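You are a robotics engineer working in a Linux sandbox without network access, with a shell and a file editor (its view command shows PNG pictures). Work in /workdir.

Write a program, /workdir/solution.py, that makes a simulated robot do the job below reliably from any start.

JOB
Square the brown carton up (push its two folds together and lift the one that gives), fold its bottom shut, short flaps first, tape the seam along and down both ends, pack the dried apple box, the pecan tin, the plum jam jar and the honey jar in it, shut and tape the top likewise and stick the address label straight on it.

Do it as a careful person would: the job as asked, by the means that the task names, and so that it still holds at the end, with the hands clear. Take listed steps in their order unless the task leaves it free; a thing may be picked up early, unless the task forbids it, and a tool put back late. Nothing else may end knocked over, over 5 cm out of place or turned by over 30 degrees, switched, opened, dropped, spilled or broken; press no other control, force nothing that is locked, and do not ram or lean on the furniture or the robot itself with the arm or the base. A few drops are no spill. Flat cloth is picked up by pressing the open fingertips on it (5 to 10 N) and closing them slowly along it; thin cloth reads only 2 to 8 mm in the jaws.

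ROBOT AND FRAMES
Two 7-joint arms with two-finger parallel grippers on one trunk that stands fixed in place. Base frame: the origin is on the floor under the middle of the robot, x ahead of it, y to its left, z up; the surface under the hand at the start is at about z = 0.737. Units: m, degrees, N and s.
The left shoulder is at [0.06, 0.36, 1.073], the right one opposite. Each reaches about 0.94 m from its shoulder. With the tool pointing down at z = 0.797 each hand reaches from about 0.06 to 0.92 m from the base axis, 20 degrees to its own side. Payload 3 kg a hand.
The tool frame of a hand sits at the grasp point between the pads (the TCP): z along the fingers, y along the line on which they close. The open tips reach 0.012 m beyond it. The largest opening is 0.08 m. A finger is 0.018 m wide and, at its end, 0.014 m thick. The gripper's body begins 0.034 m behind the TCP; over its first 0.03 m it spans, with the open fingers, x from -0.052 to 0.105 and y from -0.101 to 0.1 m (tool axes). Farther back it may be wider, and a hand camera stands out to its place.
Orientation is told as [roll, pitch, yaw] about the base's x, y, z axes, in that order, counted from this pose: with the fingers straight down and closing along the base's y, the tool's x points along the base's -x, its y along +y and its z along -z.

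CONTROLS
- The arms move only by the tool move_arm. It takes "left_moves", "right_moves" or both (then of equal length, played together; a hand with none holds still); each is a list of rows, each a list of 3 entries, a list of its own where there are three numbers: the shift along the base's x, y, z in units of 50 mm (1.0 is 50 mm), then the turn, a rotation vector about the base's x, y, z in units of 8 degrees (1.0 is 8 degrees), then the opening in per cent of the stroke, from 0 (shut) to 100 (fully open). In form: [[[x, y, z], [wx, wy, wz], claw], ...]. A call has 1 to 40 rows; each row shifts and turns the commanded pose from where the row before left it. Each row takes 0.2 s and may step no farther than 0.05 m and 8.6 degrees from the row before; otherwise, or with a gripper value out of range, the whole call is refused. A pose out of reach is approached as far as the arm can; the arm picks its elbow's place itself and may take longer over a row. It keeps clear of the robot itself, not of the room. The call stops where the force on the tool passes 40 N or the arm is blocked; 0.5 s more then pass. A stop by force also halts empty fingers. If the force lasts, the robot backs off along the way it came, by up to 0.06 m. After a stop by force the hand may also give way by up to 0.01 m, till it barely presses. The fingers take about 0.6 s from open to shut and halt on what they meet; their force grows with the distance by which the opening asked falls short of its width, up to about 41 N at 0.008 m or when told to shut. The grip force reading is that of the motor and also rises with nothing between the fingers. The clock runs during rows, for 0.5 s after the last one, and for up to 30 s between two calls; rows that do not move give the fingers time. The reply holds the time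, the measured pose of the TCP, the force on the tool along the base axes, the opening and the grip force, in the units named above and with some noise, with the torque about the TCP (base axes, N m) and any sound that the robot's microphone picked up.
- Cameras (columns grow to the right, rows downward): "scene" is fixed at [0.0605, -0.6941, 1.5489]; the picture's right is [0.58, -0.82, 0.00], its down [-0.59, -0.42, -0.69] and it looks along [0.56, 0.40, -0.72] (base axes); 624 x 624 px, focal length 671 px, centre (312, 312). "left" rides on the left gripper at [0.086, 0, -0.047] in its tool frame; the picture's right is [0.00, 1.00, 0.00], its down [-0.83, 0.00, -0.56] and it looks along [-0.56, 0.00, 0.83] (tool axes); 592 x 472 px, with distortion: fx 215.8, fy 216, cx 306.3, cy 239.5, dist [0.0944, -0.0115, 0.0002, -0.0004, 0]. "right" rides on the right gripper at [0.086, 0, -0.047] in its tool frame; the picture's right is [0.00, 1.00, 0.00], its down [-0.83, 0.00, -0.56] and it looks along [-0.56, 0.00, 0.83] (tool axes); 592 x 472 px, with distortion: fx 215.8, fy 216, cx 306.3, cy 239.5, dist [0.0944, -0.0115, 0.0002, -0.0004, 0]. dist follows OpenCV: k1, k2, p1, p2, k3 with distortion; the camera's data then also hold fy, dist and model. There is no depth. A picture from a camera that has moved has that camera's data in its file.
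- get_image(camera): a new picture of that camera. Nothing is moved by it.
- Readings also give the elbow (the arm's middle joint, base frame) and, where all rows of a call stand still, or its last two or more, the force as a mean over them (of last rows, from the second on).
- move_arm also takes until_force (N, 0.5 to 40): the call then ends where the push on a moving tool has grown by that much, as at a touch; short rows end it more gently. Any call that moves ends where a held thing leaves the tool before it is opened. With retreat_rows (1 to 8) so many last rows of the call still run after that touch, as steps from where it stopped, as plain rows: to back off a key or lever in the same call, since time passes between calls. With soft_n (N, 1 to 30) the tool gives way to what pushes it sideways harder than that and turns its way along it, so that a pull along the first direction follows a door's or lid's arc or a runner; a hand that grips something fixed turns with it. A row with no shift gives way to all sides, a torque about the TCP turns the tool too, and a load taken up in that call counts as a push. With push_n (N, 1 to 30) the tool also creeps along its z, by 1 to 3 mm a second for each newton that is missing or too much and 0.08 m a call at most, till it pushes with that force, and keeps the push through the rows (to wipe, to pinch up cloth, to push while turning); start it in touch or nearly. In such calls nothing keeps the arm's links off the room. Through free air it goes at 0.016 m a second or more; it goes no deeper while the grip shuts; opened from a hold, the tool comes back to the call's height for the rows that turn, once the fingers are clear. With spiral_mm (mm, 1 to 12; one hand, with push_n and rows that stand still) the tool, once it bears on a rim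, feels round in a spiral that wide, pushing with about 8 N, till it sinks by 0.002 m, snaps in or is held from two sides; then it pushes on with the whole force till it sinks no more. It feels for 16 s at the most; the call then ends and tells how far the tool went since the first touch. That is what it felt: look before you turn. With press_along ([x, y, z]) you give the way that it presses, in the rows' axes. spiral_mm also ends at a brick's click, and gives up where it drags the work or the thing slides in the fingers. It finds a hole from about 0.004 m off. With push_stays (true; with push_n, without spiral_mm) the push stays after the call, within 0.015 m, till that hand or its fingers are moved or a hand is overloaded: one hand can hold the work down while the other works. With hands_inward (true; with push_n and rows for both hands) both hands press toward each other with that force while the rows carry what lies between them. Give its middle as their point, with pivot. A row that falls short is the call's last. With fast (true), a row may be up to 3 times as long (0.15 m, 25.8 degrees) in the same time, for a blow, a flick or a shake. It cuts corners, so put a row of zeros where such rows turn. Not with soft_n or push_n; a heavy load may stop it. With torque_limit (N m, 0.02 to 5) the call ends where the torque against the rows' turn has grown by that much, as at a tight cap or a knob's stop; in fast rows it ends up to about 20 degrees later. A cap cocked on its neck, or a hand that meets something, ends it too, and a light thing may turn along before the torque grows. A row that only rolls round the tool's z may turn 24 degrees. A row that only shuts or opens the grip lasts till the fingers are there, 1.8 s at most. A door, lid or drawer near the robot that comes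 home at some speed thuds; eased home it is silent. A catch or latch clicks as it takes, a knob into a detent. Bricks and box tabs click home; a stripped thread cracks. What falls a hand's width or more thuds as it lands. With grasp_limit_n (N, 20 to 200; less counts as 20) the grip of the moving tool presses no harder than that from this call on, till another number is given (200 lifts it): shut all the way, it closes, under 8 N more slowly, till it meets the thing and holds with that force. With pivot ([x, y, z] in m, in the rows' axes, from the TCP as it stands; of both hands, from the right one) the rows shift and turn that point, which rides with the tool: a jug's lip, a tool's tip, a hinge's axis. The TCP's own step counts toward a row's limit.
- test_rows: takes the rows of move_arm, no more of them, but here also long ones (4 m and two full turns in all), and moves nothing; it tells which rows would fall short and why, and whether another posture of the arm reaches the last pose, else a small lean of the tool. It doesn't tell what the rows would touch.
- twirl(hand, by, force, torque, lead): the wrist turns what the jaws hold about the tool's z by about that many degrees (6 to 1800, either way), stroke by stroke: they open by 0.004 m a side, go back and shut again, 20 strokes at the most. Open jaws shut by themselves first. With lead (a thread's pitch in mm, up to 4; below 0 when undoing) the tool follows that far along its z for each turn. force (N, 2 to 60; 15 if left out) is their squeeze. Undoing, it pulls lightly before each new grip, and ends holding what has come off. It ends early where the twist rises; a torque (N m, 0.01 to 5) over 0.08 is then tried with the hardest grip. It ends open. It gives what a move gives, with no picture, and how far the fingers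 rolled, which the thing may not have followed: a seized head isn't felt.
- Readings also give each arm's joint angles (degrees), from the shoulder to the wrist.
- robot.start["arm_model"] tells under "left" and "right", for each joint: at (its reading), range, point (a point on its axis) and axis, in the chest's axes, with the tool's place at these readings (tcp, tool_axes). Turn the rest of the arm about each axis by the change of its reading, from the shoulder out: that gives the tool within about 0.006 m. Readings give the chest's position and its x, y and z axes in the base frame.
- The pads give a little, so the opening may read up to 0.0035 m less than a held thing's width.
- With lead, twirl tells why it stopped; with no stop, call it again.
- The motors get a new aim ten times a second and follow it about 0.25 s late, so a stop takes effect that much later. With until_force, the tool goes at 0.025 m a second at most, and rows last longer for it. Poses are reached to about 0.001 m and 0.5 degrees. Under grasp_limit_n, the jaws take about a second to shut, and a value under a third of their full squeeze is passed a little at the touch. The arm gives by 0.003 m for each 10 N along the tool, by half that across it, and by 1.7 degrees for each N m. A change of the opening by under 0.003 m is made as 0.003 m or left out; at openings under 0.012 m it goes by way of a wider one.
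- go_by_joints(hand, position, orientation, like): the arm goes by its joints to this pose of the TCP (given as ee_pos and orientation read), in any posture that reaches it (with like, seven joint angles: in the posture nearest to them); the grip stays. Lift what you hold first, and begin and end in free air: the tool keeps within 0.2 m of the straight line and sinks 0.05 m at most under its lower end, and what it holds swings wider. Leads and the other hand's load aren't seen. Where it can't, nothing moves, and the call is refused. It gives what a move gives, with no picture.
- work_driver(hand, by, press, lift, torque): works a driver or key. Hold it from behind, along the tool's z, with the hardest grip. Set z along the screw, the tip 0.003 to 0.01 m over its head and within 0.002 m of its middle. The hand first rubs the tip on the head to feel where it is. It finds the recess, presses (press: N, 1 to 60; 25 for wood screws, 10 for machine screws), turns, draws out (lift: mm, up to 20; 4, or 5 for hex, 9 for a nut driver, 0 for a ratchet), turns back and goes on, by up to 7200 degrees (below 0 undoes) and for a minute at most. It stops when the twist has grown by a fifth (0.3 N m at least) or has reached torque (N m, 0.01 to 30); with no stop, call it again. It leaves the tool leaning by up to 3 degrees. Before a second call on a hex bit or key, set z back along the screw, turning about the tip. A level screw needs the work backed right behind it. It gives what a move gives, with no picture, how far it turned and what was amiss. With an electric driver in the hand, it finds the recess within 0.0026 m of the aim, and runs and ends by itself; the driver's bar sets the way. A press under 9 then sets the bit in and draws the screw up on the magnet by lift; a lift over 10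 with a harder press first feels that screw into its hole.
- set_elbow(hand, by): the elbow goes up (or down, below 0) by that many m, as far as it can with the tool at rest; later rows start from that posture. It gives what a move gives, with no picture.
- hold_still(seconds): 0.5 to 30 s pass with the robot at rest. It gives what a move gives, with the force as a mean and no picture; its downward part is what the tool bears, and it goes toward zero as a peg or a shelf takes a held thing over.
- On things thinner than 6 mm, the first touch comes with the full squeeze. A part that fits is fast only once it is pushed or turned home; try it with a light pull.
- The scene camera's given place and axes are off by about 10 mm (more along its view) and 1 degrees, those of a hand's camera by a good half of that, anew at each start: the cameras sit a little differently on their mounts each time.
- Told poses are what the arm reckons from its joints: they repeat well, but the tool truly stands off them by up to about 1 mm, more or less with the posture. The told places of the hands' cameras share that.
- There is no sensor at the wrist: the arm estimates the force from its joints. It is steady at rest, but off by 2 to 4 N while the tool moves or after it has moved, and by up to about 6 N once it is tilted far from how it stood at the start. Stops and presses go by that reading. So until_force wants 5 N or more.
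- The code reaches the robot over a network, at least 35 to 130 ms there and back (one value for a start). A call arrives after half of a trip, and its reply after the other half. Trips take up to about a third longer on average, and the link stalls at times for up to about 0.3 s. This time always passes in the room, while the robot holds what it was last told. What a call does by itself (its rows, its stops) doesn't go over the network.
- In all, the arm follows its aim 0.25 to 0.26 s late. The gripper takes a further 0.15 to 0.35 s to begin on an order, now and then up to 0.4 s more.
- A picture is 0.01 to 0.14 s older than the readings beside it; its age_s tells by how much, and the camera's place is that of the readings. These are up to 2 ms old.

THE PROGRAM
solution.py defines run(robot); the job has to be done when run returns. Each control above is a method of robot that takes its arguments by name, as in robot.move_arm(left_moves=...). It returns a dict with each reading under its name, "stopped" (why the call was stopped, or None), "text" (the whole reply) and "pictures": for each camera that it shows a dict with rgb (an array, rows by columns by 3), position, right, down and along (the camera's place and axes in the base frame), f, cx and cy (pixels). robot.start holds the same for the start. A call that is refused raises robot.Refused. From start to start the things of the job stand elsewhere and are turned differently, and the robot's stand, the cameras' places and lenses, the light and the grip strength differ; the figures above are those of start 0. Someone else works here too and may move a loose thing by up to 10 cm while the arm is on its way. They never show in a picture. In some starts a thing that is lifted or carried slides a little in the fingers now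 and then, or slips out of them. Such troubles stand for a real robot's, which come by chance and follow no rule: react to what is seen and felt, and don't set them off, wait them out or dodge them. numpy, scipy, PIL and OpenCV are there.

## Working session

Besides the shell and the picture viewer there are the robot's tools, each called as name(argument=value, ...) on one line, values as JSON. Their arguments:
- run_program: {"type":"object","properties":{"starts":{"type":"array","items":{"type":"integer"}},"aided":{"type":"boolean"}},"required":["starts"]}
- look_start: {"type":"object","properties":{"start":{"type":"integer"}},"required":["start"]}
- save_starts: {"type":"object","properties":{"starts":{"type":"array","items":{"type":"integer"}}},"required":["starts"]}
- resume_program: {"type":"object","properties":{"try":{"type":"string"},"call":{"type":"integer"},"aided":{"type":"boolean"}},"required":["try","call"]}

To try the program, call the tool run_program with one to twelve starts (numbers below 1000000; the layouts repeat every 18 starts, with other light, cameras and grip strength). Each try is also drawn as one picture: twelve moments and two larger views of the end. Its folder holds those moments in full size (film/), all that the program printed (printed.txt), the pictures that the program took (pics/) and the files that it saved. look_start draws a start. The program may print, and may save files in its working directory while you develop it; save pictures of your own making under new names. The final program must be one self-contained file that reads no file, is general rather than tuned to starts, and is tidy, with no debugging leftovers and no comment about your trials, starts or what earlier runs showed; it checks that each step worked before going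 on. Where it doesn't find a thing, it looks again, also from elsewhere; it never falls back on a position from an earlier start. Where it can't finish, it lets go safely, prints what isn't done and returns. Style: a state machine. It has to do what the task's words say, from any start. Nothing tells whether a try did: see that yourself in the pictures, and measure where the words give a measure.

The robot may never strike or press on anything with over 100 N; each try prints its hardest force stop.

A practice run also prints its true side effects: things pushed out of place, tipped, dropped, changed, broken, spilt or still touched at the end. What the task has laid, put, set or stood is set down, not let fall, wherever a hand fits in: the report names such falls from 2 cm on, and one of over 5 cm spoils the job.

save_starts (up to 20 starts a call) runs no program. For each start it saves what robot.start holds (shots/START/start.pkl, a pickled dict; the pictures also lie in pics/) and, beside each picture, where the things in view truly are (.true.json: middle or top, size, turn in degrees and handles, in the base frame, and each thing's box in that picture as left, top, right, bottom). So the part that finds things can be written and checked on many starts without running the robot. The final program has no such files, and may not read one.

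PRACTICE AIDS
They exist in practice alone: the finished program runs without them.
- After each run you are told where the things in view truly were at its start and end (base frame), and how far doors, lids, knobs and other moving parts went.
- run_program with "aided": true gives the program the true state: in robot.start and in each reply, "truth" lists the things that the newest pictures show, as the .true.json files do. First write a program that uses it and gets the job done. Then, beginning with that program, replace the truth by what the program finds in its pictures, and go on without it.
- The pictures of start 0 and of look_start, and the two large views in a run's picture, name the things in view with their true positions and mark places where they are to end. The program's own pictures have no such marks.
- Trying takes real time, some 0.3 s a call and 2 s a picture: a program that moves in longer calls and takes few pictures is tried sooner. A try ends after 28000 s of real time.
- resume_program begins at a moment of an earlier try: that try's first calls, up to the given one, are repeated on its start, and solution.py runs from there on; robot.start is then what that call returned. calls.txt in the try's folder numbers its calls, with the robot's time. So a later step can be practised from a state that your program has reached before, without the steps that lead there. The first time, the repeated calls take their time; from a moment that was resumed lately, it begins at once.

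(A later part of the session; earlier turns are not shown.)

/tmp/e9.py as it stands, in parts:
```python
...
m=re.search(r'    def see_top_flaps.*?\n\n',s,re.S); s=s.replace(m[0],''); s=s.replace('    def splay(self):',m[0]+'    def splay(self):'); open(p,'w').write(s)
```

run_program(starts=[2048,2049,2050,2051,2052,2053,2054,2055,2056,2057,2058,2059])

```text
start 2048: the program ran to its end; ended at 1245 s after 587 calls; force stops 0; side effects: none; picture: runs/098_start2048/film.png
truly, at the start (base frame, m): brown carton middle [0.48, -0.347, 0.746], turned -83.0 degrees; dried apple box middle [0.462, 0.089, 0.762], turned -113.0 degrees; brown carton inside top [0.436, -0.353, 0.833], turned -83.0 degrees; pecan tin middle [0.577, -0.002, 0.76], turned 118.0 degrees; plum jam jar middle [0.489, -0.14, 0.773], turned -73.0 degrees; honey jar middle [0.435, -0.057, 0.773], turned -179.0 degrees; address label middle [0.701, -0.041, 0.82], turned -99.0 degrees; brown carton back wall middle [0.5, -0.516, 0.756], turned to 178.0 degrees (shut 90.0, open 0.0); label feeder middle [0.727, -0.045, 0.782], turned -99.0 degrees; brown carton back bottom flap middle [0.407, -0.527, 0.756], turned to 0.0 degrees (shut 90.0, open 0.0); brown carton right bottom flap middle [0.415, -0.562, 0.749], turned to -0.0 degrees (shut 90.0, open 0.0); brown carton back top flap middle [0.594, -0.504, 0.756], turned to 0.0 degrees (shut 90.0, open 0.0); brown carton front bottom flap middle [0.387, -0.358, 0.746], turned to 0.0 degrees (shut 90.0, open 0.0); brown carton left wall middle [0.476, -0.312, 0.753], turned to 2.0 degrees (shut 90.0, open 0.0); brown carton left bottom flap middle [0.386, -0.323, 0.753], turned to 0.0 degrees (shut 90.0, open 0.0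); brown carton front top flap middle [0.573, -0.336, 0.746], turned to 0.0 degrees (shut 90.0, open 0.0)
truly, at the end (base frame, m): brown carton middle [0.5, -0.473, 0.797], turned -180.0 degrees; address label middle [0.5, -0.345, 0.85], turned -89.0 degrees; brown carton front top flap middle [0.5, -0.43, 0.847], turned to 90.2 degrees (shut 90.0, open 0.0); brown carton right top flap middle [0.418, -0.385, 0.844], turned to 90.0 degrees (shut 90.0, open 0.0); brown carton right wall middle [0.375, -0.387, 0.797], turned to 87.8 degrees (shut 90.0, open 0.0); red tape gun middle [0.588, -0.706, 0.774], turned 0.0 degrees; brown carton back top flap middle [0.493, -0.343, 0.847], turned to 90.2 degrees (shut 90.0, open 0.0); brown carton left top flap middle [0.575, -0.387, 0.844], turned to 90.0 degrees (shut 90.0, open 0.0)
truly, parts that move: brown carton back wall turns from 90 (shut) to 0 (open) degrees: 178 at the start, 45 to 178 on the way, 92.2 at the end; brown carton back bottom flap turns from 90 (shut) to 0 (open) degrees: 0 at the start, 0 to 90.3 on the way, 90 at the end; brown carton right bottom flap turns from 90 (shut) to 0 (open) degrees: -0 at the start, -0 to 146 on the way, 89.7 at the end; brown carton back top flap turns from 90 (shut) to 0 (open) degrees: 0 at the start, -6 to 90.3 on the way, 90.2 at the end; brown carton front bottom flap turns from 90 (shut) to 0 (open) degrees: 0 at the start, -0.1 to 90.3 on the way, 90 at the end; brown carton left wall turns from 90 (shut) to 0 (open) degrees: 2 at the start, 2 to 135 on the way, 87.8 at the end; brown carton left bottom flap turns from 90 (shut) to 0 (open) degrees: 0 at the start, 0 to 146.6 on the way, 89.7 at the end; brown carton front top flap turns from 90 (shut) to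 0 (open) degrees: 0 at the start, -85.1 to 90.3 on the way, 90.2 at the end
The carton is packed, taped and labelled.

start 2049: the program ran to its end; ended at 1295 s after 621 calls; force stops 0; side effects: none; picture: runs/098_start2049/film.png
truly, at the start (base frame, m): brown carton middle [0.733, -0.28, 0.737], turned -114.0 degrees; dried apple box middle [0.571, 0.111, 0.752], turned -20.0 degrees; brown carton inside top [0.692, -0.261, 0.824], turned -114.0 degrees; pecan tin middle [0.714, 0.053, 0.75], turned -134.0 degrees; plum jam jar middle [0.881, -0.159, 0.764], turned -37.0 degrees; honey jar middle [0.576, -0.004, 0.764], turned -103.0 degrees; address label middle [0.837, 0.005, 0.81], turned -79.0 degrees; brown carton back bottom flap middle [0.577, -0.396, 0.747], turned to 0.0 degrees (shut 90.0, open 0.0); brown carton right bottom flap middle [0.566, -0.429, 0.74], turned to -0.0 degrees (shut 90.0, open 0.0); brown carton front bottom flap middle [0.647, -0.241, 0.737], turned to 0.0 degrees (shut 90.0, open 0.0); brown carton left bottom flap middle [0.665, -0.21, 0.744], turned to 0.0 degrees (shut 90.0, open 0.0); brown carton back wall middle [0.662, -0.434, 0.747], turned to 178.0 degrees (shut 90.0, open 0.0); brown carton right wall middle [0.648, -0.467, 0.74], turned to 2.0 degrees (shut 90.0, open 0.0); brown carton left wall middle [0.747, -0.248, 0.744], turned to 2.0 degrees (shut 90.0, open 0.0); label feeder middle [0.862, 0.01, 0.773], turned -79.0 degrees; brown carton back top flap middle [0.748, -0.473, 0.747], turned to 0.0 degrees (shut 90.0, open 0.0)
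truly, at the end (base frame, m): brown carton middle [0.606, -0.303, 0.788], turned 173.0 degrees; address label middle [0.63, -0.177, 0.84], turned -98.0 degrees
truly, parts that move: brown carton back bottom flap turns from 90 (shut) to 0 (open) degrees: 0 at the start, 0 to 90.3 on the way, 90 at the end; brown carton right bottom flap turns from 90 (shut) to 0 (open) degrees: -0 at the start, -0 to 144.8 on the way, 89.7 at the end; brown carton front bottom flap turns from 90 (shut) to 0 (open) degrees: 0 at the start, 0 to 90.3 on the way, 90 at the end; brown carton left bottom flap turns from 90 (shut) to 0 (open) degrees: 0 at the start, 0 to 146.6 on the way, 89.7 at the end; brown carton back wall turns from 90 (shut) to 0 (open) degrees: 178 at the start, 45 to 178 on the way, 92.3 at the end; brown carton right wall turns from 90 (shut) to 0 (open) degrees: 2 at the start, 2 to 135 on the way, 87.7 at the end; brown carton left wall turns from 90 (shut) to 0 (open) degrees: 2 at the start, 2 to 135 on the way, 87.7 at the end; brown carton back top flap turns from 90 (shut) to 0 (open) degrees: 0 at the start, -5.6 to 90.3 on the way, 90.2 at the end
The carton is packed, taped and labelled.

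start 2050: the program ran to its end; ended at 1211 s after 599 calls; force stops 0; side effects: none; picture: runs/098_start2050/film.png
truly, at the start (base frame, m): brown carton middle [0.607, -0.217, 0.734], turned -70.0 degrees; dried apple box middle [0.575, 0.148, 0.749], turned 30.0 degrees; brown carton inside top [0.565, -0.233, 0.821], turned -70.0 degrees; pecan tin middle [0.703, 0.102, 0.747], turned 88.0 degrees; plum jam jar middle [0.614, 0.01, 0.761], turned -107.0 degrees; honey jar middle [0.524, 0.019, 0.761], turned 70.0 degrees; address label middle [0.843, 0.006, 0.807], turned -93.0 degrees; brown carton left bottom flap middle [0.51, -0.215, 0.741], turned to 0.0 degrees (shut 90.0, open 0.0); brown carton front bottom flap middle [0.518, -0.25, 0.734], turned to 0.0 degrees (shut 90.0, open 0.0); brown carton back bottom flap middle [0.577, -0.409, 0.744], turned to 0.0 degrees (shut 90.0, open 0.0); brown carton left wall middle [0.594, -0.184, 0.741], turned to 2.0 degrees (shut 90.0, open 0.0); brown carton right bottom flap middle [0.593, -0.441, 0.737], turned to -0.0 degrees (shut 90.0, open 0.0); brown carton back wall middle [0.665, -0.377, 0.744], turned to 178.0 degrees (shut 90.0, open 0.0); label feeder middle [0.869, 0.005, 0.77], turned -93.0 degrees; brown carton left top flap middle [0.679, -0.153, 0.741], turned to 0.0 degrees (shut 90.0, open 0.0); brown carton right wall middle [0.677, -0.41, 0.737], turned to 2.0 degrees (shut 90.0, open 0.0)
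truly, at the end (base frame, m): brown carton middle [0.593, -0.255, 0.785], turned 178.0 degrees; address label middle [0.599, -0.125, 0.837], turned -91.0 degrees; red tape gun middle [0.612, -0.614, 0.761], turned 17.0 degrees
truly, parts that move: brown carton left bottom flap turns from 90 (shut) to 0 (open) degrees: 0 at the start, 0 to 147.9 on the way, 89.7 at the end; brown carton front bottom flap turns from 90 (shut) to 0 (open) degrees: 0 at the start, 0 to 90.3 on the way, 90 at the end; brown carton back bottom flap turns from 90 (shut) to 0 (open) degrees: 0 at the start, 0 to 90.3 on the way, 90 at the end; brown carton left wall turns from 90 (shut) to 0 (open) degrees: 2 at the start, 2 to 135 on the way, 87.8 at the end; brown carton right bottom flap turns from 90 (shut) to 0 (open) degrees: -0 at the start, -0 to 145.1 on the way, 89.7 at the end; brown carton back wall turns from 90 (shut) to 0 (open) degrees: 178 at the start, 45 to 178 on the way, 92.2 at the end; brown carton left top flap turns from 90 (shut) to 0 (open) degrees: 0 at the start, -1.4 to 134 on the way, 90 at the end; brown carton right wall turns from 90 (shut) to 0 (open) degrees: 2 at the start, 2 to 135 on the way, 87.8 at the end
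The carton is packed, taped and labelled.

start 2051: the program ran to its end; ended at 1123 s after 563 calls; force stops 0; side effects: none; picture: runs/098_start2051/film.png
truly, at the start (base frame, m): brown carton middle [0.495, -0.173, 0.751], turned -94.0 degrees; dried apple box middle [0.4, 0.125, 0.766], turned -91.0 degrees; brown carton inside top [0.451, -0.17, 0.838], turned -94.0 degrees; pecan tin middle [0.503, 0.151, 0.764], turned -2.0 degrees; plum jam jar middle [0.503, 0.234, 0.778], turned -37.0 degrees; honey jar middle [0.397, 0.006, 0.778], turned 71.0 degrees; address label middle [0.616, 0.051, 0.824], turned -90.0 degrees; label feeder middle [0.642, 0.05, 0.787], turned -90.0 degrees; brown carton back top flap middle [0.578, -0.349, 0.761], turned to 0.0 degrees (shut 90.0, open 0.0); brown carton right top flap middle [0.571, -0.383, 0.754], turned to -0.0 degrees (shut 90.0, open 0.0); brown carton back wall middle [0.484, -0.342, 0.761], turned to 178.0 degrees (shut 90.0, open 0.0); brown carton right wall middle [0.482, -0.378, 0.754], turned to 2.0 degrees (shut 90.0, open 0.0); brown carton front top flap middle [0.589, -0.179, 0.751], turned to 0.0 degrees (shut 90.0, open 0.0); leaflet middle [0.873, -0.362, 0.882], turned -95.0 degrees; brown carton back bottom flap middle [0.39, -0.336, 0.761], turned to 0.0 degrees (shut 90.0, open 0.0); brown carton left top flap middle [0.587, -0.144, 0.758], turned to 0.0 degrees (shut 90.0, open 0.0)
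truly, at the end (base frame, m): brown carton middle [0.548, -0.337, 0.801], turned -176.0 degrees; address label middle [0.538, -0.206, 0.854], turned -86.0 degrees; red tape gun middle [0.547, -0.615, 0.778], turned 22.0 degrees; strainer hopper middle [0.613, 0.565, 0.785], turned -91.0 degrees
truly, parts that move: brown carton back top flap turns from 90 (shut) to 0 (open) degrees: 0 at the start, -5.7 to 90.3 on the way, 90.2 at the end; brown carton right top flap turns from 90 (shut) to 0 (open) degrees: -0 at the start, -0.3 to 133.8 on the way, 90 at the end; brown carton back wall turns from 90 (shut) to 0 (open) degrees: 178 at the start, 45 to 178 on the way, 92.2 at the end; brown carton right wall turns from 90 (shut) to 0 (open) degrees: 2 at the start, 2 to 135 on the way, 87.8 at the end; brown carton front top flap turns from 90 (shut) to 0 (open) degrees: 0 at the start, -85.8 to 90.3 on the way, 90.2 at the end; brown carton back bottom flap turns from 90 (shut) to 0 (open) degrees: 0 at the start, 0 to 90.3 on the way, 90 at the end; brown carton left top flap turns from 90 (shut) to 0 (open) degrees: 0 at the start, 0 to 131.9 on the way, 90 at the end; brown carton right bottom flap turns from 90 (shut) to 0 (open) degrees: -0 at the start, -0 to 146.8 on the way, 89.7 at the end
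The carton is packed, taped and labelled.

start 2052: the program ran to its end; ended at 1221 s after 589 calls; force stops 0; side effects: none; picture: runs/098_start2052/film.png
truly, at the start (base frame, m): brown carton middle [0.626, -0.223, 0.748], turned -100.0 degrees; dried apple box middle [0.572, 0.027, 0.763], turned -103.0 degrees; brown carton inside top [0.582, -0.215, 0.835], turned -100.0 degrees; pecan tin middle [0.679, 0.162, 0.761], turned -87.0 degrees; plum jam jar middle [0.661, 0.063, 0.775], turned 106.0 degrees; honey jar middle [0.492, 0.071, 0.775], turned 81.0 degrees; address label middle [0.788, 0.063, 0.822], turned -72.0 degrees; brown carton back bottom flap middle [0.503, -0.374, 0.758], turned to 0.0 degrees (shut 90.0, open 0.0); brown carton front bottom flap middle [0.533, -0.207, 0.748], turned to 0.0 degrees (shut 90.0, open 0.0); brown carton left bottom flap middle [0.543, -0.173, 0.755], turned to 0.0 degrees (shut 90.0, open 0.0); brown carton back wall middle [0.596, -0.39, 0.758], turned to 178.0 degrees (shut 90.0, open 0.0); brown carton left wall middle [0.632, -0.189, 0.755], turned to 2.0 degrees (shut 90.0, open 0.0); brown carton right bottom flap middle [0.501, -0.409, 0.751], turned to -0.0 degrees (shut 90.0, open 0.0); brown carton right wall middle [0.59, -0.425, 0.751], turned to 2.0 degrees (shut 90.0, open 0.0); brown carton back top flap middle [0.688, -0.407, 0.758], turned to 0.0 degrees (shut 90.0, open 0.0); brown carton front top flap middle [0.718, -0.24, 0.748], turned to 0.0 degrees (shut 90.0, open 0.0)
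truly, at the end (base frame, m): brown carton middle [0.574, -0.276, 0.799], turned -173.0 degrees; address label middle [0.557, -0.146, 0.851], turned -83.0 degrees; red tape gun middle [0.584, -0.61, 0.775], turned -17.0 degrees
truly, parts that move: brown carton back bottom flap turns from 90 (shut) to 0 (open) degrees: 0 at the start, 0 to 90.3 on the way, 90 at the end; brown carton front bottom flap turns from 90 (shut) to 0 (open) degrees: 0 at the start, 0 to 90.3 on the way, 90 at the end; brown carton left bottom flap turns from 90 (shut) to 0 (open) degrees: 0 at the start, -0.1 to 146.7 on the way, 89.7 at the end; brown carton back wall turns from 90 (shut) to 0 (open) degrees: 178 at the start, 45 to 178 on the way, 92.3 at the end; brown carton left wall turns from 90 (shut) to 0 (open) degrees: 2 at the start, 2 to 135 on the way, 87.7 at the end; brown carton right bottom flap turns from 90 (shut) to 0 (open) degrees: -0 at the start, -0 to 145.9 on the way, 89.7 at the end; brown carton right wall turns from 90 (shut) to 0 (open) degrees: 2 at the start, 2 to 135 on the way, 87.7 at the end; brown carton back top flap turns from 90 (shut) to 0 (open) degrees: 0 at the start, -5.7 to 90.3 on the way, 90.2 at the end
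The carton is packed, taped and labelled.

start 2053: the program ran to its end; ended at 1220 s after 578 calls; force stops 0; side effects: none; picture: runs/098_start2053/film.png
truly, at the start (base frame, m): brown carton middle [0.588, -0.268, 0.739], turned -81.0 degrees; dried apple box middle [0.553, 0.027, 0.754], turned -87.0 degrees; brown carton inside top [0.544, -0.275, 0.825], turned -81.0 degrees; pecan tin middle [0.668, 0.029, 0.752], turned -162.0 degrees; plum jam jar middle [0.579, -0.08, 0.765], turned 87.0 degrees; honey jar middle [0.465, -0.135, 0.765], turned -51.0 degrees; address label middle [0.849, -0.068, 0.812], turned -77.0 degrees; brown carton back bottom flap middle [0.521, -0.45, 0.748], turned to 0.0 degrees (shut 90.0, open 0.0); brown carton back wall middle [0.614, -0.436, 0.748], turned to 178.0 degrees (shut 90.0, open 0.0); brown carton right bottom flap middle [0.53, -0.484, 0.742], turned to -0.0 degrees (shut 90.0, open 0.0); brown carton front bottom flap middle [0.495, -0.282, 0.739], turned to 0.0 degrees (shut 90.0, open 0.0); brown carton left bottom flap middle [0.493, -0.247, 0.745], turned to 0.0 degrees (shut 90.0, open 0.0); brown carton right wall middle [0.619, -0.471, 0.742], turned to 2.0 degrees (shut 90.0, open 0.0); brown carton left wall middle [0.582, -0.233, 0.745], turned to 2.0 degrees (shut 90.0, open 0.0); brown carton back top flap middle [0.706, -0.422, 0.748], turned to 0.0 degrees (shut 90.0, open 0.0); brown carton right top flap middle [0.708, -0.457, 0.742], turned to -0.0 degrees (shut 90.0, open 0.0)
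truly, at the end (base frame, m): brown carton middle [0.579, -0.361, 0.789], turned 176.0 degrees; address label middle [0.592, -0.234, 0.842], turned -94.0 degrees
truly, parts that move: brown carton back bottom flap turns from 90 (shut) to 0 (open) degrees: 0 at the start, 0 to 90.3 on the way, 90 at the end; brown carton back wall turns from 90 (shut) to 0 (open) degrees: 178 at the start, 45 to 178 on the way, 92.3 at the end; brown carton right bottom flap turns from 90 (shut) to 0 (open) degrees: -0 at the start, -0 to 145.3 on the way, 89.7 at the end; brown carton front bottom flap turns from 90 (shut) to 0 (open) degrees: 0 at the start, 0 to 90.3 on the way, 90 at the end; brown carton left bottom flap turns from 90 (shut) to 0 (open) degrees: 0 at the start, 0 to 146.1 on the way, 89.7 at the end; brown carton right wall turns from 90 (shut) to 0 (open) degrees: 2 at the start, 2 to 135 on the way, 87.7 at the end; brown carton left wall turns from 90 (shut) to 0 (open) degrees: 2 at the start, 2 to 135 on the way, 87.7 at the end; brown carton back top flap turns from 90 (shut) to 0 (open) degrees: 0 at the start, -5.8 to 90.3 on the way, 90.2 at the end
The carton is packed, taped and labelled.

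start 2054: the program ran to its end; ended at 1176 s after 569 calls; force stops 0; side effects: none; picture: runs/098_start2054/film.png
truly, at the start (base frame, m): brown carton middle [0.654, -0.03, 0.749], turned -98.0 degrees; dried apple box middle [0.476, 0.25, 0.765], turned -70.0 degrees; brown carton inside top [0.61, -0.024, 0.836], turned -98.0 degrees; pecan tin middle [0.639, 0.345, 0.763], turned -26.0 degrees; plum jam jar middle [0.6, 0.172, 0.776], turned 115.0 degrees; honey jar middle [0.462, 0.143, 0.776], turned -80.0 degrees; address label middle [0.701, 0.204, 0.823], turned -95.0 degrees; brown carton back wall middle [0.631, -0.198, 0.759], turned to 178.0 degrees (shut 90.0, open 0.0); brown carton back top flap middle [0.724, -0.211, 0.759], turned to 0.0 degrees (shut 90.0, open 0.0); brown carton left wall middle [0.659, 0.005, 0.756], turned to 2.0 degrees (shut 90.0, open 0.0); brown carton front top flap middle [0.747, -0.043, 0.749], turned to 0.0 degrees (shut 90.0, open 0.0); brown carton left top flap middle [0.748, -0.008, 0.756], turned to 0.0 degrees (shut 90.0, open 0.0); brown carton right wall middle [0.626, -0.233, 0.752], turned to 2.0 degrees (shut 90.0, open 0.0); brown carton back bottom flap middle [0.538, -0.185, 0.759], turned to 0.0 degrees (shut 90.0, open 0.0); brown carton right top flap middle [0.715, -0.246, 0.752], turned to -0.0 degrees (shut 90.0, open 0.0); brown carton front bottom flap middle [0.561, -0.017, 0.749], turned to 0.0 degrees (shut 90.0, open 0.0)
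truly, at the end (base frame, m): brown carton middle [0.574, -0.257, 0.8], turned -168.0 degrees; address label middle [0.547, -0.13, 0.853], turned -78.0 degrees
truly, parts that move: brown carton back wall turns from 90 (shut) to 0 (open) degrees: 178 at the start, 45 to 178 on the way, 92.2 at the end; brown carton back top flap turns from 90 (shut) to 0 (open) degrees: 0 at the start, -5.9 to 90.3 on the way, 90.2 at the end; brown carton left wall turns from 90 (shut) to 0 (open) degrees: 2 at the start, 2 to 135 on the way, 87.8 at the end; brown carton front top flap turns from 90 (shut) to 0 (open) degrees: 0 at the start, -85.3 to 90.3 on the way, 90.2 at the end; brown carton left top flap turns from 90 (shut) to 0 (open) degrees: 0 at the start, -0.4 to 131.8 on the way, 90 at the end; brown carton right wall turns from 90 (shut) to 0 (open) degrees: 2 at the start, 2 to 135 on the way, 87.8 at the end; brown carton back bottom flap turns from 90 (shut) to 0 (open) degrees: 0 at the start, 0 to 90.3 on the way, 90 at the end; brown carton right top flap turns from 90 (shut) to 0 (open) degrees: -0 at the start, -0.1 to 134.6 on the way, 90 at the end
The carton is packed, taped and labelled.

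start 2055: the program ran to its end; ended at 1310 s after 634 calls; force stops 0; side effects: none; picture: runs/098_start2055/film.png
truly, at the start (base frame, m): brown carton middle [0.637, -0.069, 0.735], turned -83.0 degrees; dried apple box middle [0.531, 0.323, 0.75], turned 49.0 degrees; brown carton inside top [0.593, -0.075, 0.822], turned -83.0 degrees; pecan tin middle [0.662, 0.188, 0.748], turned 19.0 degrees; plum jam jar middle [0.628, 0.27, 0.762], turned 92.0 degrees; honey jar middle [0.555, 0.163, 0.762], turned 120.0 degrees; address label middle [0.788, 0.193, 0.809], turned -109.0 degrees; brown carton back wall middle [0.658, -0.238, 0.745], turned to 178.0 degrees (shut 90.0, open 0.0); brown carton back top flap middle [0.752, -0.226, 0.745], turned to 0.0 degrees (shut 90.0, open 0.0); brown carton back bottom flap middle [0.565, -0.25, 0.745], turned to 0.0 degrees (shut 90.0, open 0.0); brown carton left wall middle [0.633, -0.035, 0.742], turned to 2.0 degrees (shut 90.0, open 0.0); brown carton front top flap middle [0.73, -0.058, 0.735], turned to 0.0 degrees (shut 90.0, open 0.0); brown carton front bottom flap middle [0.544, -0.081, 0.735], turned to 0.0 degrees (shut 90.0, open 0.0); brown carton left top flap middle [0.722, -0.023, 0.742], turned to 0.0 degrees (shut 90.0, open 0.0); brown carton left bottom flap middle [0.543, -0.046, 0.742], turned to 0.0 degrees (shut 90.0, open 0.0); leaflet middle [1.024, -0.142, 0.866], turned -97.0 degrees
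truly, at the end (base frame, m): brown carton middle [0.6, -0.301, 0.786], turned 174.0 degrees; address label middle [0.614, -0.173, 0.838], turned -96.0 degrees
truly, parts that move: brown carton back wall turns from 90 (shut) to 0 (open) degrees: 178 at the start, 45 to 178 on the way, 92.2 at the end; brown carton back top flap turns from 90 (shut) to 0 (open) degrees: 0 at the start, -6.1 to 90.3 on the way, 90.2 at the end; brown carton back bottom flap turns from 90 (shut) to 0 (open) degrees: 0 at the start, 0 to 90.3 on the way, 90 at the end; brown carton left wall turns from 90 (shut) to 0 (open) degrees: 2 at the start, 2 to 135 on the way, 87.8 at the end; brown carton front top flap turns from 90 (shut) to 0 (open) degrees: 0 at the start, -85 to 90.3 on the way, 90.2 at the end; brown carton front bottom flap turns from 90 (shut) to 0 (open) degrees: 0 at the start, -0.1 to 90.3 on the way, 90 at the end; brown carton left top flap turns from 90 (shut) to 0 (open) degrees: 0 at the start, -1.1 to 132.5 on the way, 90 at the end; brown carton left bottom flap turns from 90 (shut) to 0 (open) degrees: 0 at the start, 0 to 146.2 on the way, 89.7 at the end
Trying to tape the bottom: the tape gun has slid in the fingers
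Backing off: stopped in row 20 (right hand): the held thing left the tool; the commanded pose is now the measured one
Trying to tape the bottom: a hand is not free
The carton is packed, taped and labelled.

start 2056: the program ran to its end; ended at 1337 s after 658 calls; force stops 0; side effects: none; picture: runs/098_start2056/film.png
truly, at the start (base frame, m): brown carton middle [0.693, -0.065, 0.735], turned -73.0 degrees; dried apple box middle [0.564, 0.147, 0.751], turned -101.0 degrees; brown carton inside top [0.651, -0.078, 0.822], turned -73.0 degrees; pecan tin middle [0.559, 0.279, 0.749], turned -96.0 degrees; plum jam jar middle [0.5, 0.03, 0.762], turned -50.0 degrees; honey jar middle [0.708, 0.142, 0.762], turned 117.0 degrees; address label middle [0.712, 0.28, 0.809], turned -99.0 degrees; brown carton front bottom flap middle [0.604, -0.093, 0.735], turned to 0.0 degrees (shut 90.0, open 0.0); brown carton left bottom flap middle [0.597, -0.058, 0.742], turned to 0.0 degrees (shut 90.0, open 0.0); brown carton back bottom flap middle [0.653, -0.255, 0.745], turned to 0.0 degrees (shut 90.0, open 0.0); brown carton left wall middle [0.683, -0.032, 0.742], turned to 2.0 degrees (shut 90.0, open 0.0); brown carton back wall middle [0.743, -0.228, 0.745], turned to 178.0 degrees (shut 90.0, open 0.0); brown carton right bottom flap middle [0.667, -0.288, 0.738], turned to -0.0 degrees (shut 90.0, open 0.0); brown carton right wall middle [0.753, -0.262, 0.738], turned to 2.0 degrees (shut 90.0, open 0.0); label feeder middle [0.737, 0.276, 0.771], turned -99.0 degrees; brown carton left top flap middle [0.769, -0.005, 0.742], turned to 0.0 degrees (shut 90.0, open 0.0)
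truly, at the end (base frame, m): brown carton middle [0.607, -0.261, 0.786], turned 174.0 degrees; address label middle [0.619, -0.132, 0.839], turned -97.0 degrees
truly, parts that move: brown carton front bottom flap turns from 90 (shut) to 0 (open) degrees: 0 at the start, 0 to 90.3 on the way, 90 at the end; brown carton left bottom flap turns from 90 (shut) to 0 (open) degrees: 0 at the start, -0.1 to 147.5 on the way, 89.7 at the end; brown carton back bottom flap turns from 90 (shut) to 0 (open) degrees: 0 at the start, 0 to 90.3 on the way, 90 at the end; brown carton left wall turns from 90 (shut) to 0 (open) degrees: 2 at the start, 2 to 135 on the way, 88 at the end; brown carton back wall turns from 90 (shut) to 0 (open) degrees: 178 at the start, 45 to 178 on the way, 92 at the end; brown carton right bottom flap turns from 90 (shut) to 0 (open) degrees: -0 at the start, -0 to 145 on the way, 89.7 at the end; brown carton right wall turns from 90 (shut) to 0 (open) degrees: 2 at the start, 2 to 135 on the way, 88 at the end; brown carton left top flap turns from 90 (shut) to 0 (open) degrees: 0 at the start, -0.5 to 132.9 on the way, 90 at the end
Trying to tape the bottom: stopped in row 3 (right hand): the held thing left the tool; the commanded pose is now the measured one
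Trying to pack the goods: stopped in row 1 (right hand): the held thing left the tool; the commanded pose is now the measured one
The carton is packed, taped and labelled.

start 2057: the program ran to its end; ended at 1235 s after 615 calls; force stops 0; side effects: none; picture: runs/098_start2057/film.png
truly, at the start (base frame, m): brown carton middle [0.622, -0.127, 0.739], turned -90.0 degrees; dried apple box middle [0.473, 0.182, 0.754], turned -56.0 degrees; brown carton inside top [0.577, -0.127, 0.826], turned -90.0 degrees; pecan tin middle [0.586, 0.219, 0.752], turned -176.0 degrees; plum jam jar middle [0.573, 0.138, 0.766], turned -98.0 degrees; honey jar middle [0.476, 0.031, 0.766], turned -84.0 degrees; address label middle [0.714, 0.138, 0.812], turned -90.0 degrees; brown carton back wall middle [0.621, -0.297, 0.749], turned to 178.0 degrees (shut 90.0, open 0.0); brown carton back bottom flap middle [0.527, -0.296, 0.749], turned to 0.0 degrees (shut 90.0, open 0.0); brown carton right wall middle [0.621, -0.332, 0.742], turned to 2.0 degrees (shut 90.0, open 0.0); brown carton back top flap middle [0.715, -0.297, 0.749], turned to 0.0 degrees (shut 90.0, open 0.0); brown carton left wall middle [0.622, -0.092, 0.746], turned to 2.0 degrees (shut 90.0, open 0.0); brown carton right bottom flap middle [0.531, -0.331, 0.742], turned to -0.0 degrees (shut 90.0, open 0.0); brown carton front bottom flap middle [0.528, -0.126, 0.739], turned to 0.0 degrees (shut 90.0, open 0.0); brown carton left bottom flap middle [0.532, -0.091, 0.746], turned to 0.0 degrees (shut 90.0, open 0.0); brown carton right top flap middle [0.711, -0.332, 0.742], turned to -0.0 degrees (shut 90.0, open 0.0)
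truly, at the end (base frame, m): brown carton middle [0.569, -0.208, 0.79], turned -168.0 degrees; address label middle [0.541, -0.081, 0.842], turned -78.0 degrees; red tape gun middle [0.63, -0.544, 0.766], turned 10.0 degrees
truly, parts that move: brown carton back wall turns from 90 (shut) to 0 (open) degrees: 178 at the start, 45 to 178 on the way, 92.3 at the end; brown carton back bottom flap turns from 90 (shut) to 0 (open) degrees: 0 at the start, 0 to 90.3 on the way, 90 at the end; brown carton right wall turns from 90 (shut) to 0 (open) degrees: 2 at the start, 2 to 135 on the way, 87.7 at the end; brown carton back top flap turns from 90 (shut) to 0 (open) degrees: 0 at the start, -5.5 to 90.3 on the way, 90.2 at the end; brown carton left wall turns from 90 (shut) to 0 (open) degrees: 2 at the start, 2 to 135 on the way, 87.7 at the end; brown carton right bottom flap turns from 90 (shut) to 0 (open) degrees: -0 at the start, -0 to 145.8 on the way, 89.7 at the end; brown carton front bottom flap turns from 90 (shut) to 0 (open) degrees: 0 at the start, 0 to 90.3 on the way, 90 at the end; brown carton left bottom flap turns from 90 (shut) to 0 (open) degrees: 0 at the start, 0 to 147 on the way, 89.7 at the end
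Trying to tape the bottom: stopped in row 17 (right hand): the held thing left the tool; the commanded pose is now the measured one
The carton is packed, taped and labelled.

start 2058: the program ran to its end; ended at 1225 s after 598 calls; force stops 0; side effects: none; picture: runs/098_start2058/film.png
truly, at the start (base frame, m): brown carton middle [0.454, -0.181, 0.738], turned -70.0 degrees; dried apple box middle [0.344, 0.191, 0.753], turned -89.0 degrees; brown carton inside top [0.412, -0.196, 0.825], turned -70.0 degrees; pecan tin middle [0.448, 0.237, 0.751], turned -69.0 degrees; plum jam jar middle [0.493, 0.058, 0.765], turned -89.0 degrees; honey jar middle [0.394, 0.026, 0.765], turned -93.0 degrees; address label middle [0.597, 0.123, 0.812], turned -79.0 degrees; brown carton back wall middle [0.513, -0.34, 0.748], turned to 178.0 degrees (shut 90.0, open 0.0); brown carton back top flap middle [0.601, -0.308, 0.748], turned to 0.0 degrees (shut 90.0, open 0.0); label feeder middle [0.623, 0.127, 0.774], turned -79.0 degrees; brown carton back bottom flap middle [0.425, -0.373, 0.748], turned to 0.0 degrees (shut 90.0, open 0.0); brown carton front top flap middle [0.542, -0.149, 0.738], turned to 0.0 degrees (shut 90.0, open 0.0); brown carton left wall middle [0.442, -0.148, 0.745], turned to 2.0 degrees (shut 90.0, open 0.0); brown carton left top flap middle [0.526, -0.117, 0.745], turned to 0.0 degrees (shut 90.0, open 0.0); brown carton front bottom flap middle [0.366, -0.214, 0.738], turned to 0.0 degrees (shut 90.0, open 0.0); red tape gun middle [0.603, -0.577, 0.765], turned 22.0 degrees
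truly, at the end (base frame, m): brown carton middle [0.534, -0.31, 0.789], turned -172.0 degrees; address label middle [0.515, -0.183, 0.841], turned -81.0 degrees; red tape gun middle [0.602, -0.579, 0.765], turned 22.0 degrees
truly, parts that move: brown carton back wall turns from 90 (shut) to 0 (open) degrees: 178 at the start, 45 to 178 on the way, 92.2 at the end; brown carton back top flap turns from 90 (shut) to 0 (open) degrees: 0 at the start, -5.6 to 90.3 on the way, 90.2 at the end; brown carton back bottom flap turns from 90 (shut) to 0 (open) degrees: 0 at the start, 0 to 90.3 on the way, 90 at the end; brown carton front top flap turns from 90 (shut) to 0 (open) degrees: 0 at the start, -86.9 to 90.3 on the way, 90.2 at the end; brown carton left wall turns from 90 (shut) to 0 (open) degrees: 2 at the start, 2 to 135 on the way, 87.8 at the end; brown carton left top flap turns from 90 (shut) to 0 (open) degrees: 0 at the start, -0.2 to 132 on the way, 90 at the end; brown carton front bottom flap turns from 90 (shut) to 0 (open) degrees: 0 at the start, -0.3 to 90.3 on the way, 90 at the end; brown carton left bottom flap turns from 90 (shut) to 0 (open) degrees: 0 at the start, 0 to 146.6 on the way, 89.7 at the end
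The carton is packed, taped and labelled.

start 2059: the program ran to its end; ended at 1206 s after 600 calls; force stops 0; side effects: none; picture: runs/098_start2059/film.png
truly, at the start (base frame, m): brown carton middle [0.65, -0.17, 0.752], turned -122.0 degrees; dried apple box middle [0.461, 0.055, 0.767], turned -97.0 degrees; brown carton inside top [0.612, -0.146, 0.838], turned -122.0 degrees; pecan tin middle [0.513, 0.206, 0.765], turned 119.0 degrees; plum jam jar middle [0.414, 0.244, 0.778], turned 98.0 degrees; honey jar middle [0.452, -0.094, 0.778], turned -88.0 degrees; address label middle [0.697, 0.105, 0.825], turned -69.0 degrees; label feeder middle [0.722, 0.114, 0.787], turned -69.0 degrees; brown carton back bottom flap middle [0.481, -0.265, 0.762], turned to 0.0 degrees (shut 90.0, open 0.0); brown carton back wall middle [0.561, -0.314, 0.762], turned to 178.0 degrees (shut 90.0, open 0.0); brown carton front bottom flap middle [0.571, -0.12, 0.752], turned to 0.0 degrees (shut 90.0, open 0.0); brown carton left bottom flap middle [0.592, -0.093, 0.759], turned to 0.0 degrees (shut 90.0, open 0.0); brown carton left wall middle [0.669, -0.14, 0.759], turned to 2.0 degrees (shut 90.0, open 0.0); brown carton right bottom flap middle [0.466, -0.297, 0.755], turned to -0.0 degrees (shut 90.0, open 0.0); brown carton right wall middle [0.542, -0.344, 0.755], turned to 2.0 degrees (shut 90.0, open 0.0); brown carton back top flap middle [0.641, -0.364, 0.762], turned to 0.0 degrees (shut 90.0, open 0.0)
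truly, at the end (base frame, m): brown carton middle [0.556, -0.203, 0.802], turned -167.0 degrees; address label middle [0.528, -0.075, 0.855], turned -77.0 degrees; red tape gun middle [0.638, -0.547, 0.779], turned 24.0 degrees
truly, parts that move: brown carton back bottom flap turns from 90 (shut) to 0 (open) degrees: 0 at the start, 0 to 90.3 on the way, 90 at the end; brown carton back wall turns from 90 (shut) to 0 (open) degrees: 178 at the start, 45 to 178 on the way, 92.2 at the end; brown carton front bottom flap turns from 90 (shut) to 0 (open) degrees: 0 at the start, -0.3 to 90.3 on the way, 90 at the end; brown carton left bottom flap turns from 90 (shut) to 0 (open) degrees: 0 at the start, 0 to 147.5 on the way, 89.7 at the end; brown carton left wall turns from 90 (shut) to 0 (open) degrees: 2 at the start, 2 to 135 on the way, 87.8 at the end; brown carton right bottom flap turns from 90 (shut) to 0 (open) degrees: -0 at the start, -0 to 145.4 on the way, 89.7 at the end; brown carton right wall turns from 90 (shut) to 0 (open) degrees: 2 at the start, 2 to 135 on the way, 87.8 at the end; brown carton back top flap turns from 90 (shut) to 0 (open) degrees: 0 at the start, -5.5 to 90.3 on the way, 90.2 at the end
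The carton is packed, taped and labelled.
```

```bash
cd /workdir; cat tools/verify.py; python3 tools/verify.py 098; cmp solution.py exp/final_098.py && echo same
```

```text
"""sheet for a final-build run: last look into the carton, both ends after the top's taping, last look at the label"""
import sys,glob,json,cv2,numpy as np
rows=[]
for d in sorted(glob.glob('/workdir/runs/%s_start*'%sys.argv[1])):
    P=[]
    for f in glob.glob(d+'/pics/*_right.json'):
        p=json.load(open(f)); p['f_']=f[:-5]+'.png'; p['n']=int(f.split('/')[-1].split('_')[0]); P.append(p)
    P.sort(key=lambda p:p['n'])
    tilt=lambda p:np.degrees(np.arccos(-p['along'][2]))
    inside=[p for p in P if tilt(p)<7.5 and 1.0<p['position'][2]<1.12][-1]
    ends=[p for p in P if p['n']>inside['n'] and 32<tilt(p)<50 and 0.95<p['position'][2]<1.05]
    k=[i for i in range(1,len(ends)) if np.dot(ends[i]['along'][:2],ends[i-1]['along'][:2])<0][-1]
    def crop(p,w,h,dy=0):
        im=cv2.imread(p['f_']); return cv2.resize(im[239-h+dy:239+h+dy,306-w:306+w],(int(150*w/h),150),interpolation=cv2.INTER_AREA)
    a=crop(inside,130,90); a=np.clip(a*1.6,0,255).astype(np.uint8)
    r=np.hstack([a,crop(ends[k-1],70,80,10),crop(ends[k],70,80,10),crop(P[-1],130,130,0)])
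    cv2.putText(r,d[-4:],(3,14),0,.5,(0,255,255)); rows.append(r)
rows+=[rows[0]*0]*(len(rows)%2)
cv2.imwrite('/workdir/view/m.png',np.vstack([np.hstack(rows[i:i+2]) for i in range(0,len(rows),2)]))
same
```

View /workdir/view/m.png

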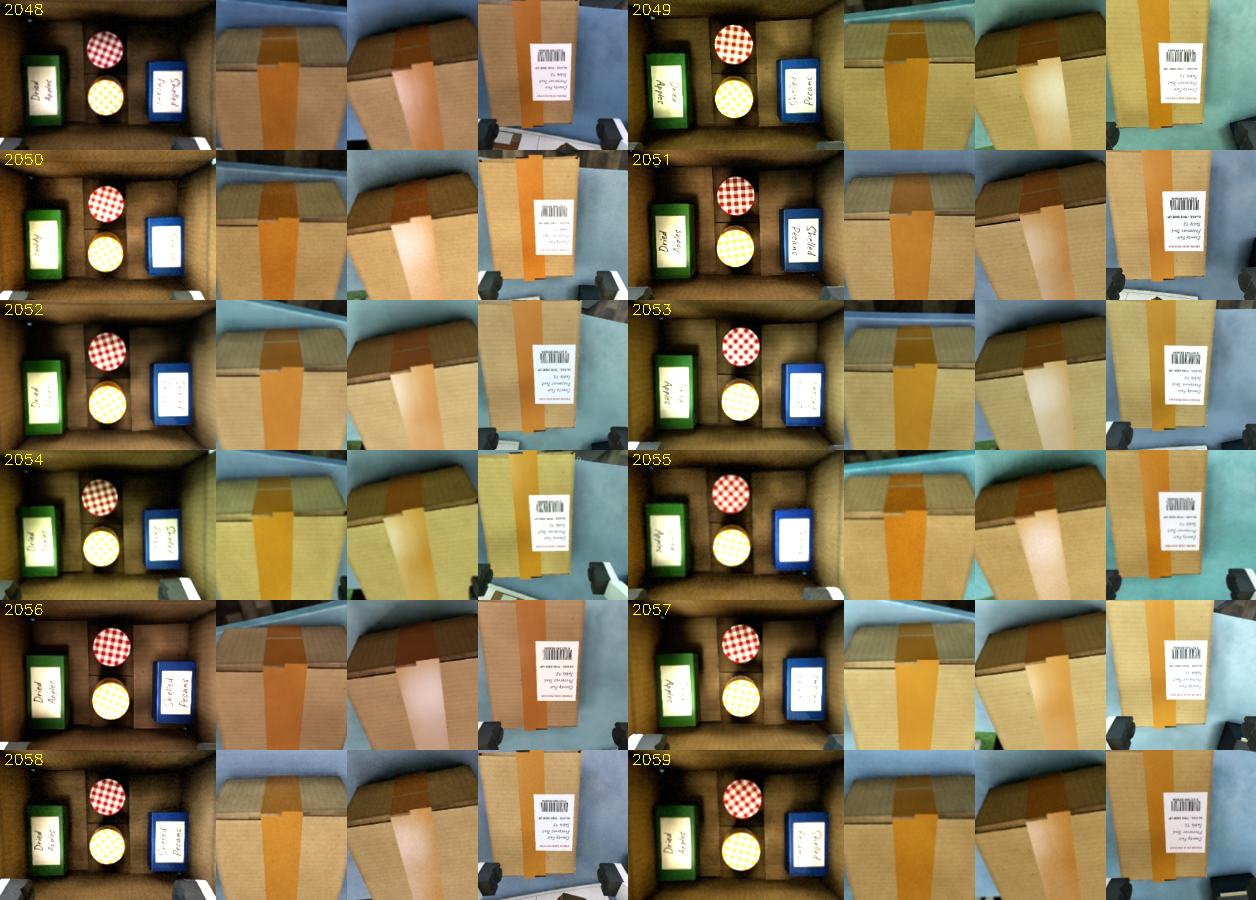

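```bash
cd /workdir && ls runs/098_start2048/film; python3 - <<'EOF'
import glob,cv2,numpy as np
rows=[]
for s in (2048,2055,2056,2057):
    F=sorted(glob.glob(f'/workdir/runs/098_start{s}/film/*.png'))
    F=[f for f in F if 'end' not in f.split('/')[-1]][:12]
    ims=[cv2.resize(cv2.imread(F[i]),(300,300),interpolation=cv2.INTER_AREA) for i in (0,4,6,9,11)]
    r=np.hstack(ims); cv2.putText(r,str(s),(4,290),0,.6,(0,255,255),2); rows.append(r)
cv2.imwrite('/workdir/view/m.png',np.vstack(rows))
EOF
for s in 2055 2056 2057; do echo == $s; grep -n -i "left the tool\|thud" runs/098_start$s/calls.txt | cut -c1-220; done; head -3 runs/098_start2056/calls.txt | cut -c1-200
```

```text
00_0s.png
01_43s.png
02_88s.png
03_135s.png
04_194s.png
05_287s.png
06_409s.png
07_583s.png
08_807s.png
09_949s.png
10_1110s.png
11_1245s.png
== 2055
== 2056
== 2057
1 2.8 s move_arm
2 2.8 s get_image
3 3.0 s get_image
```

View /workdir/view/m.png

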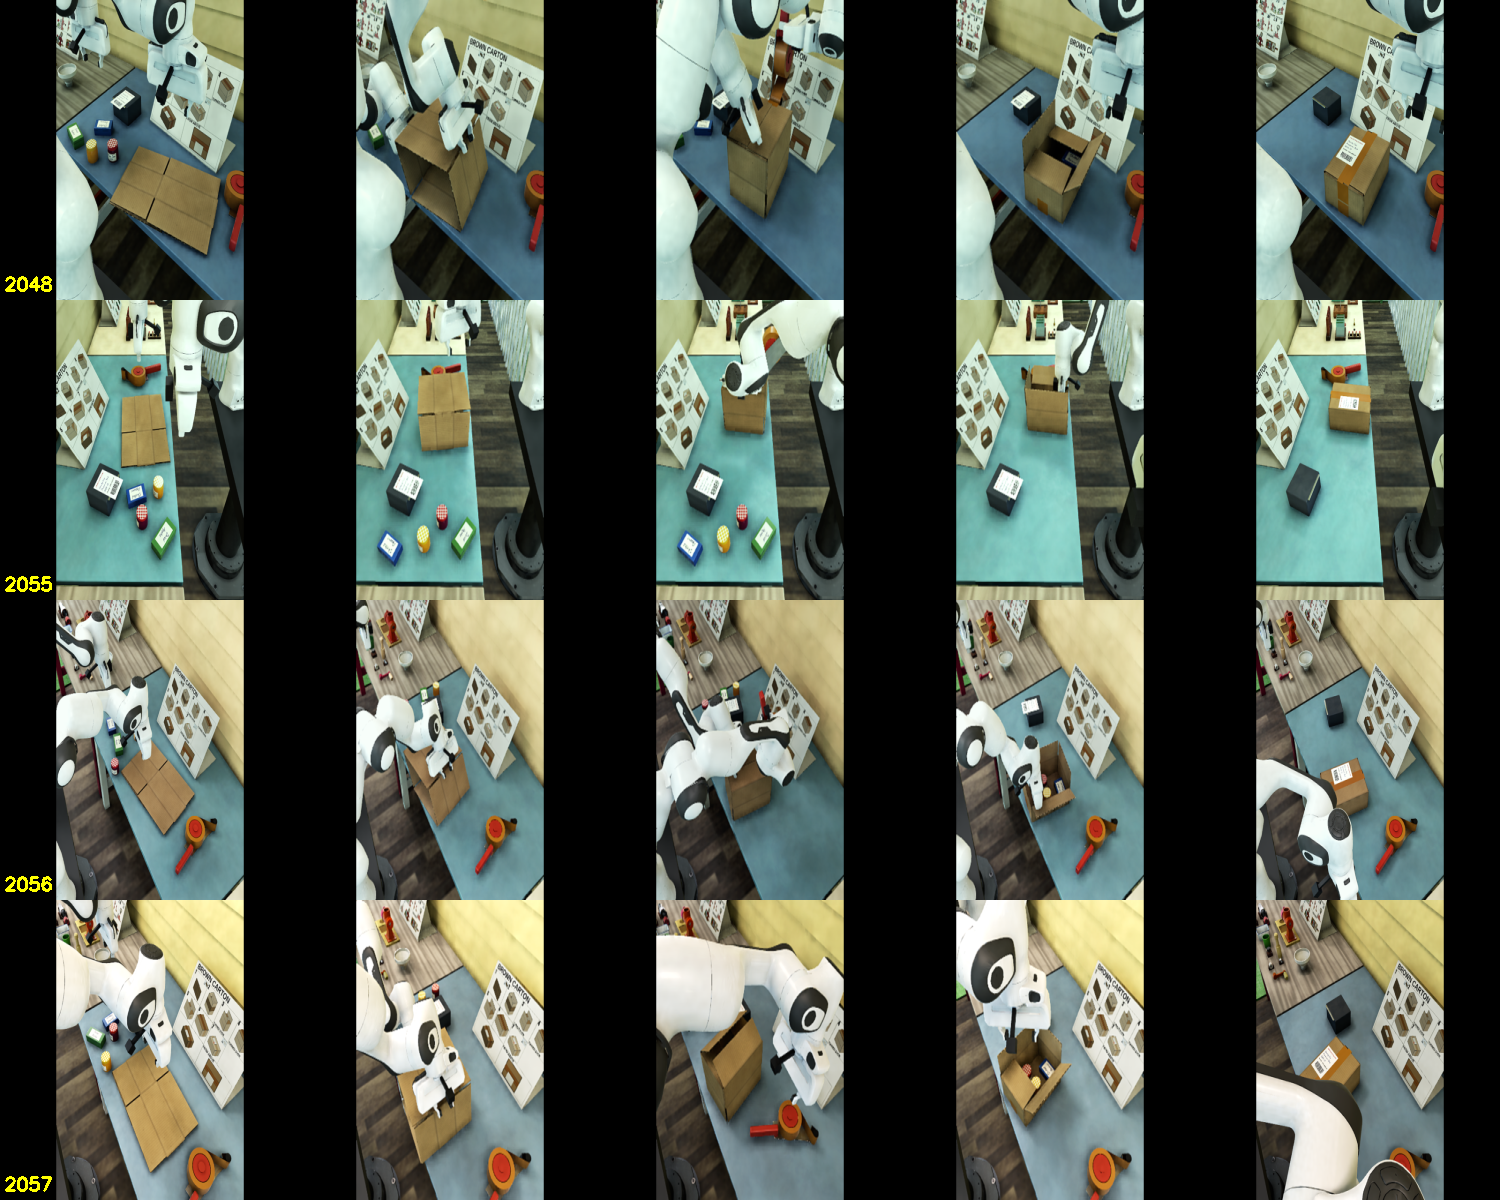

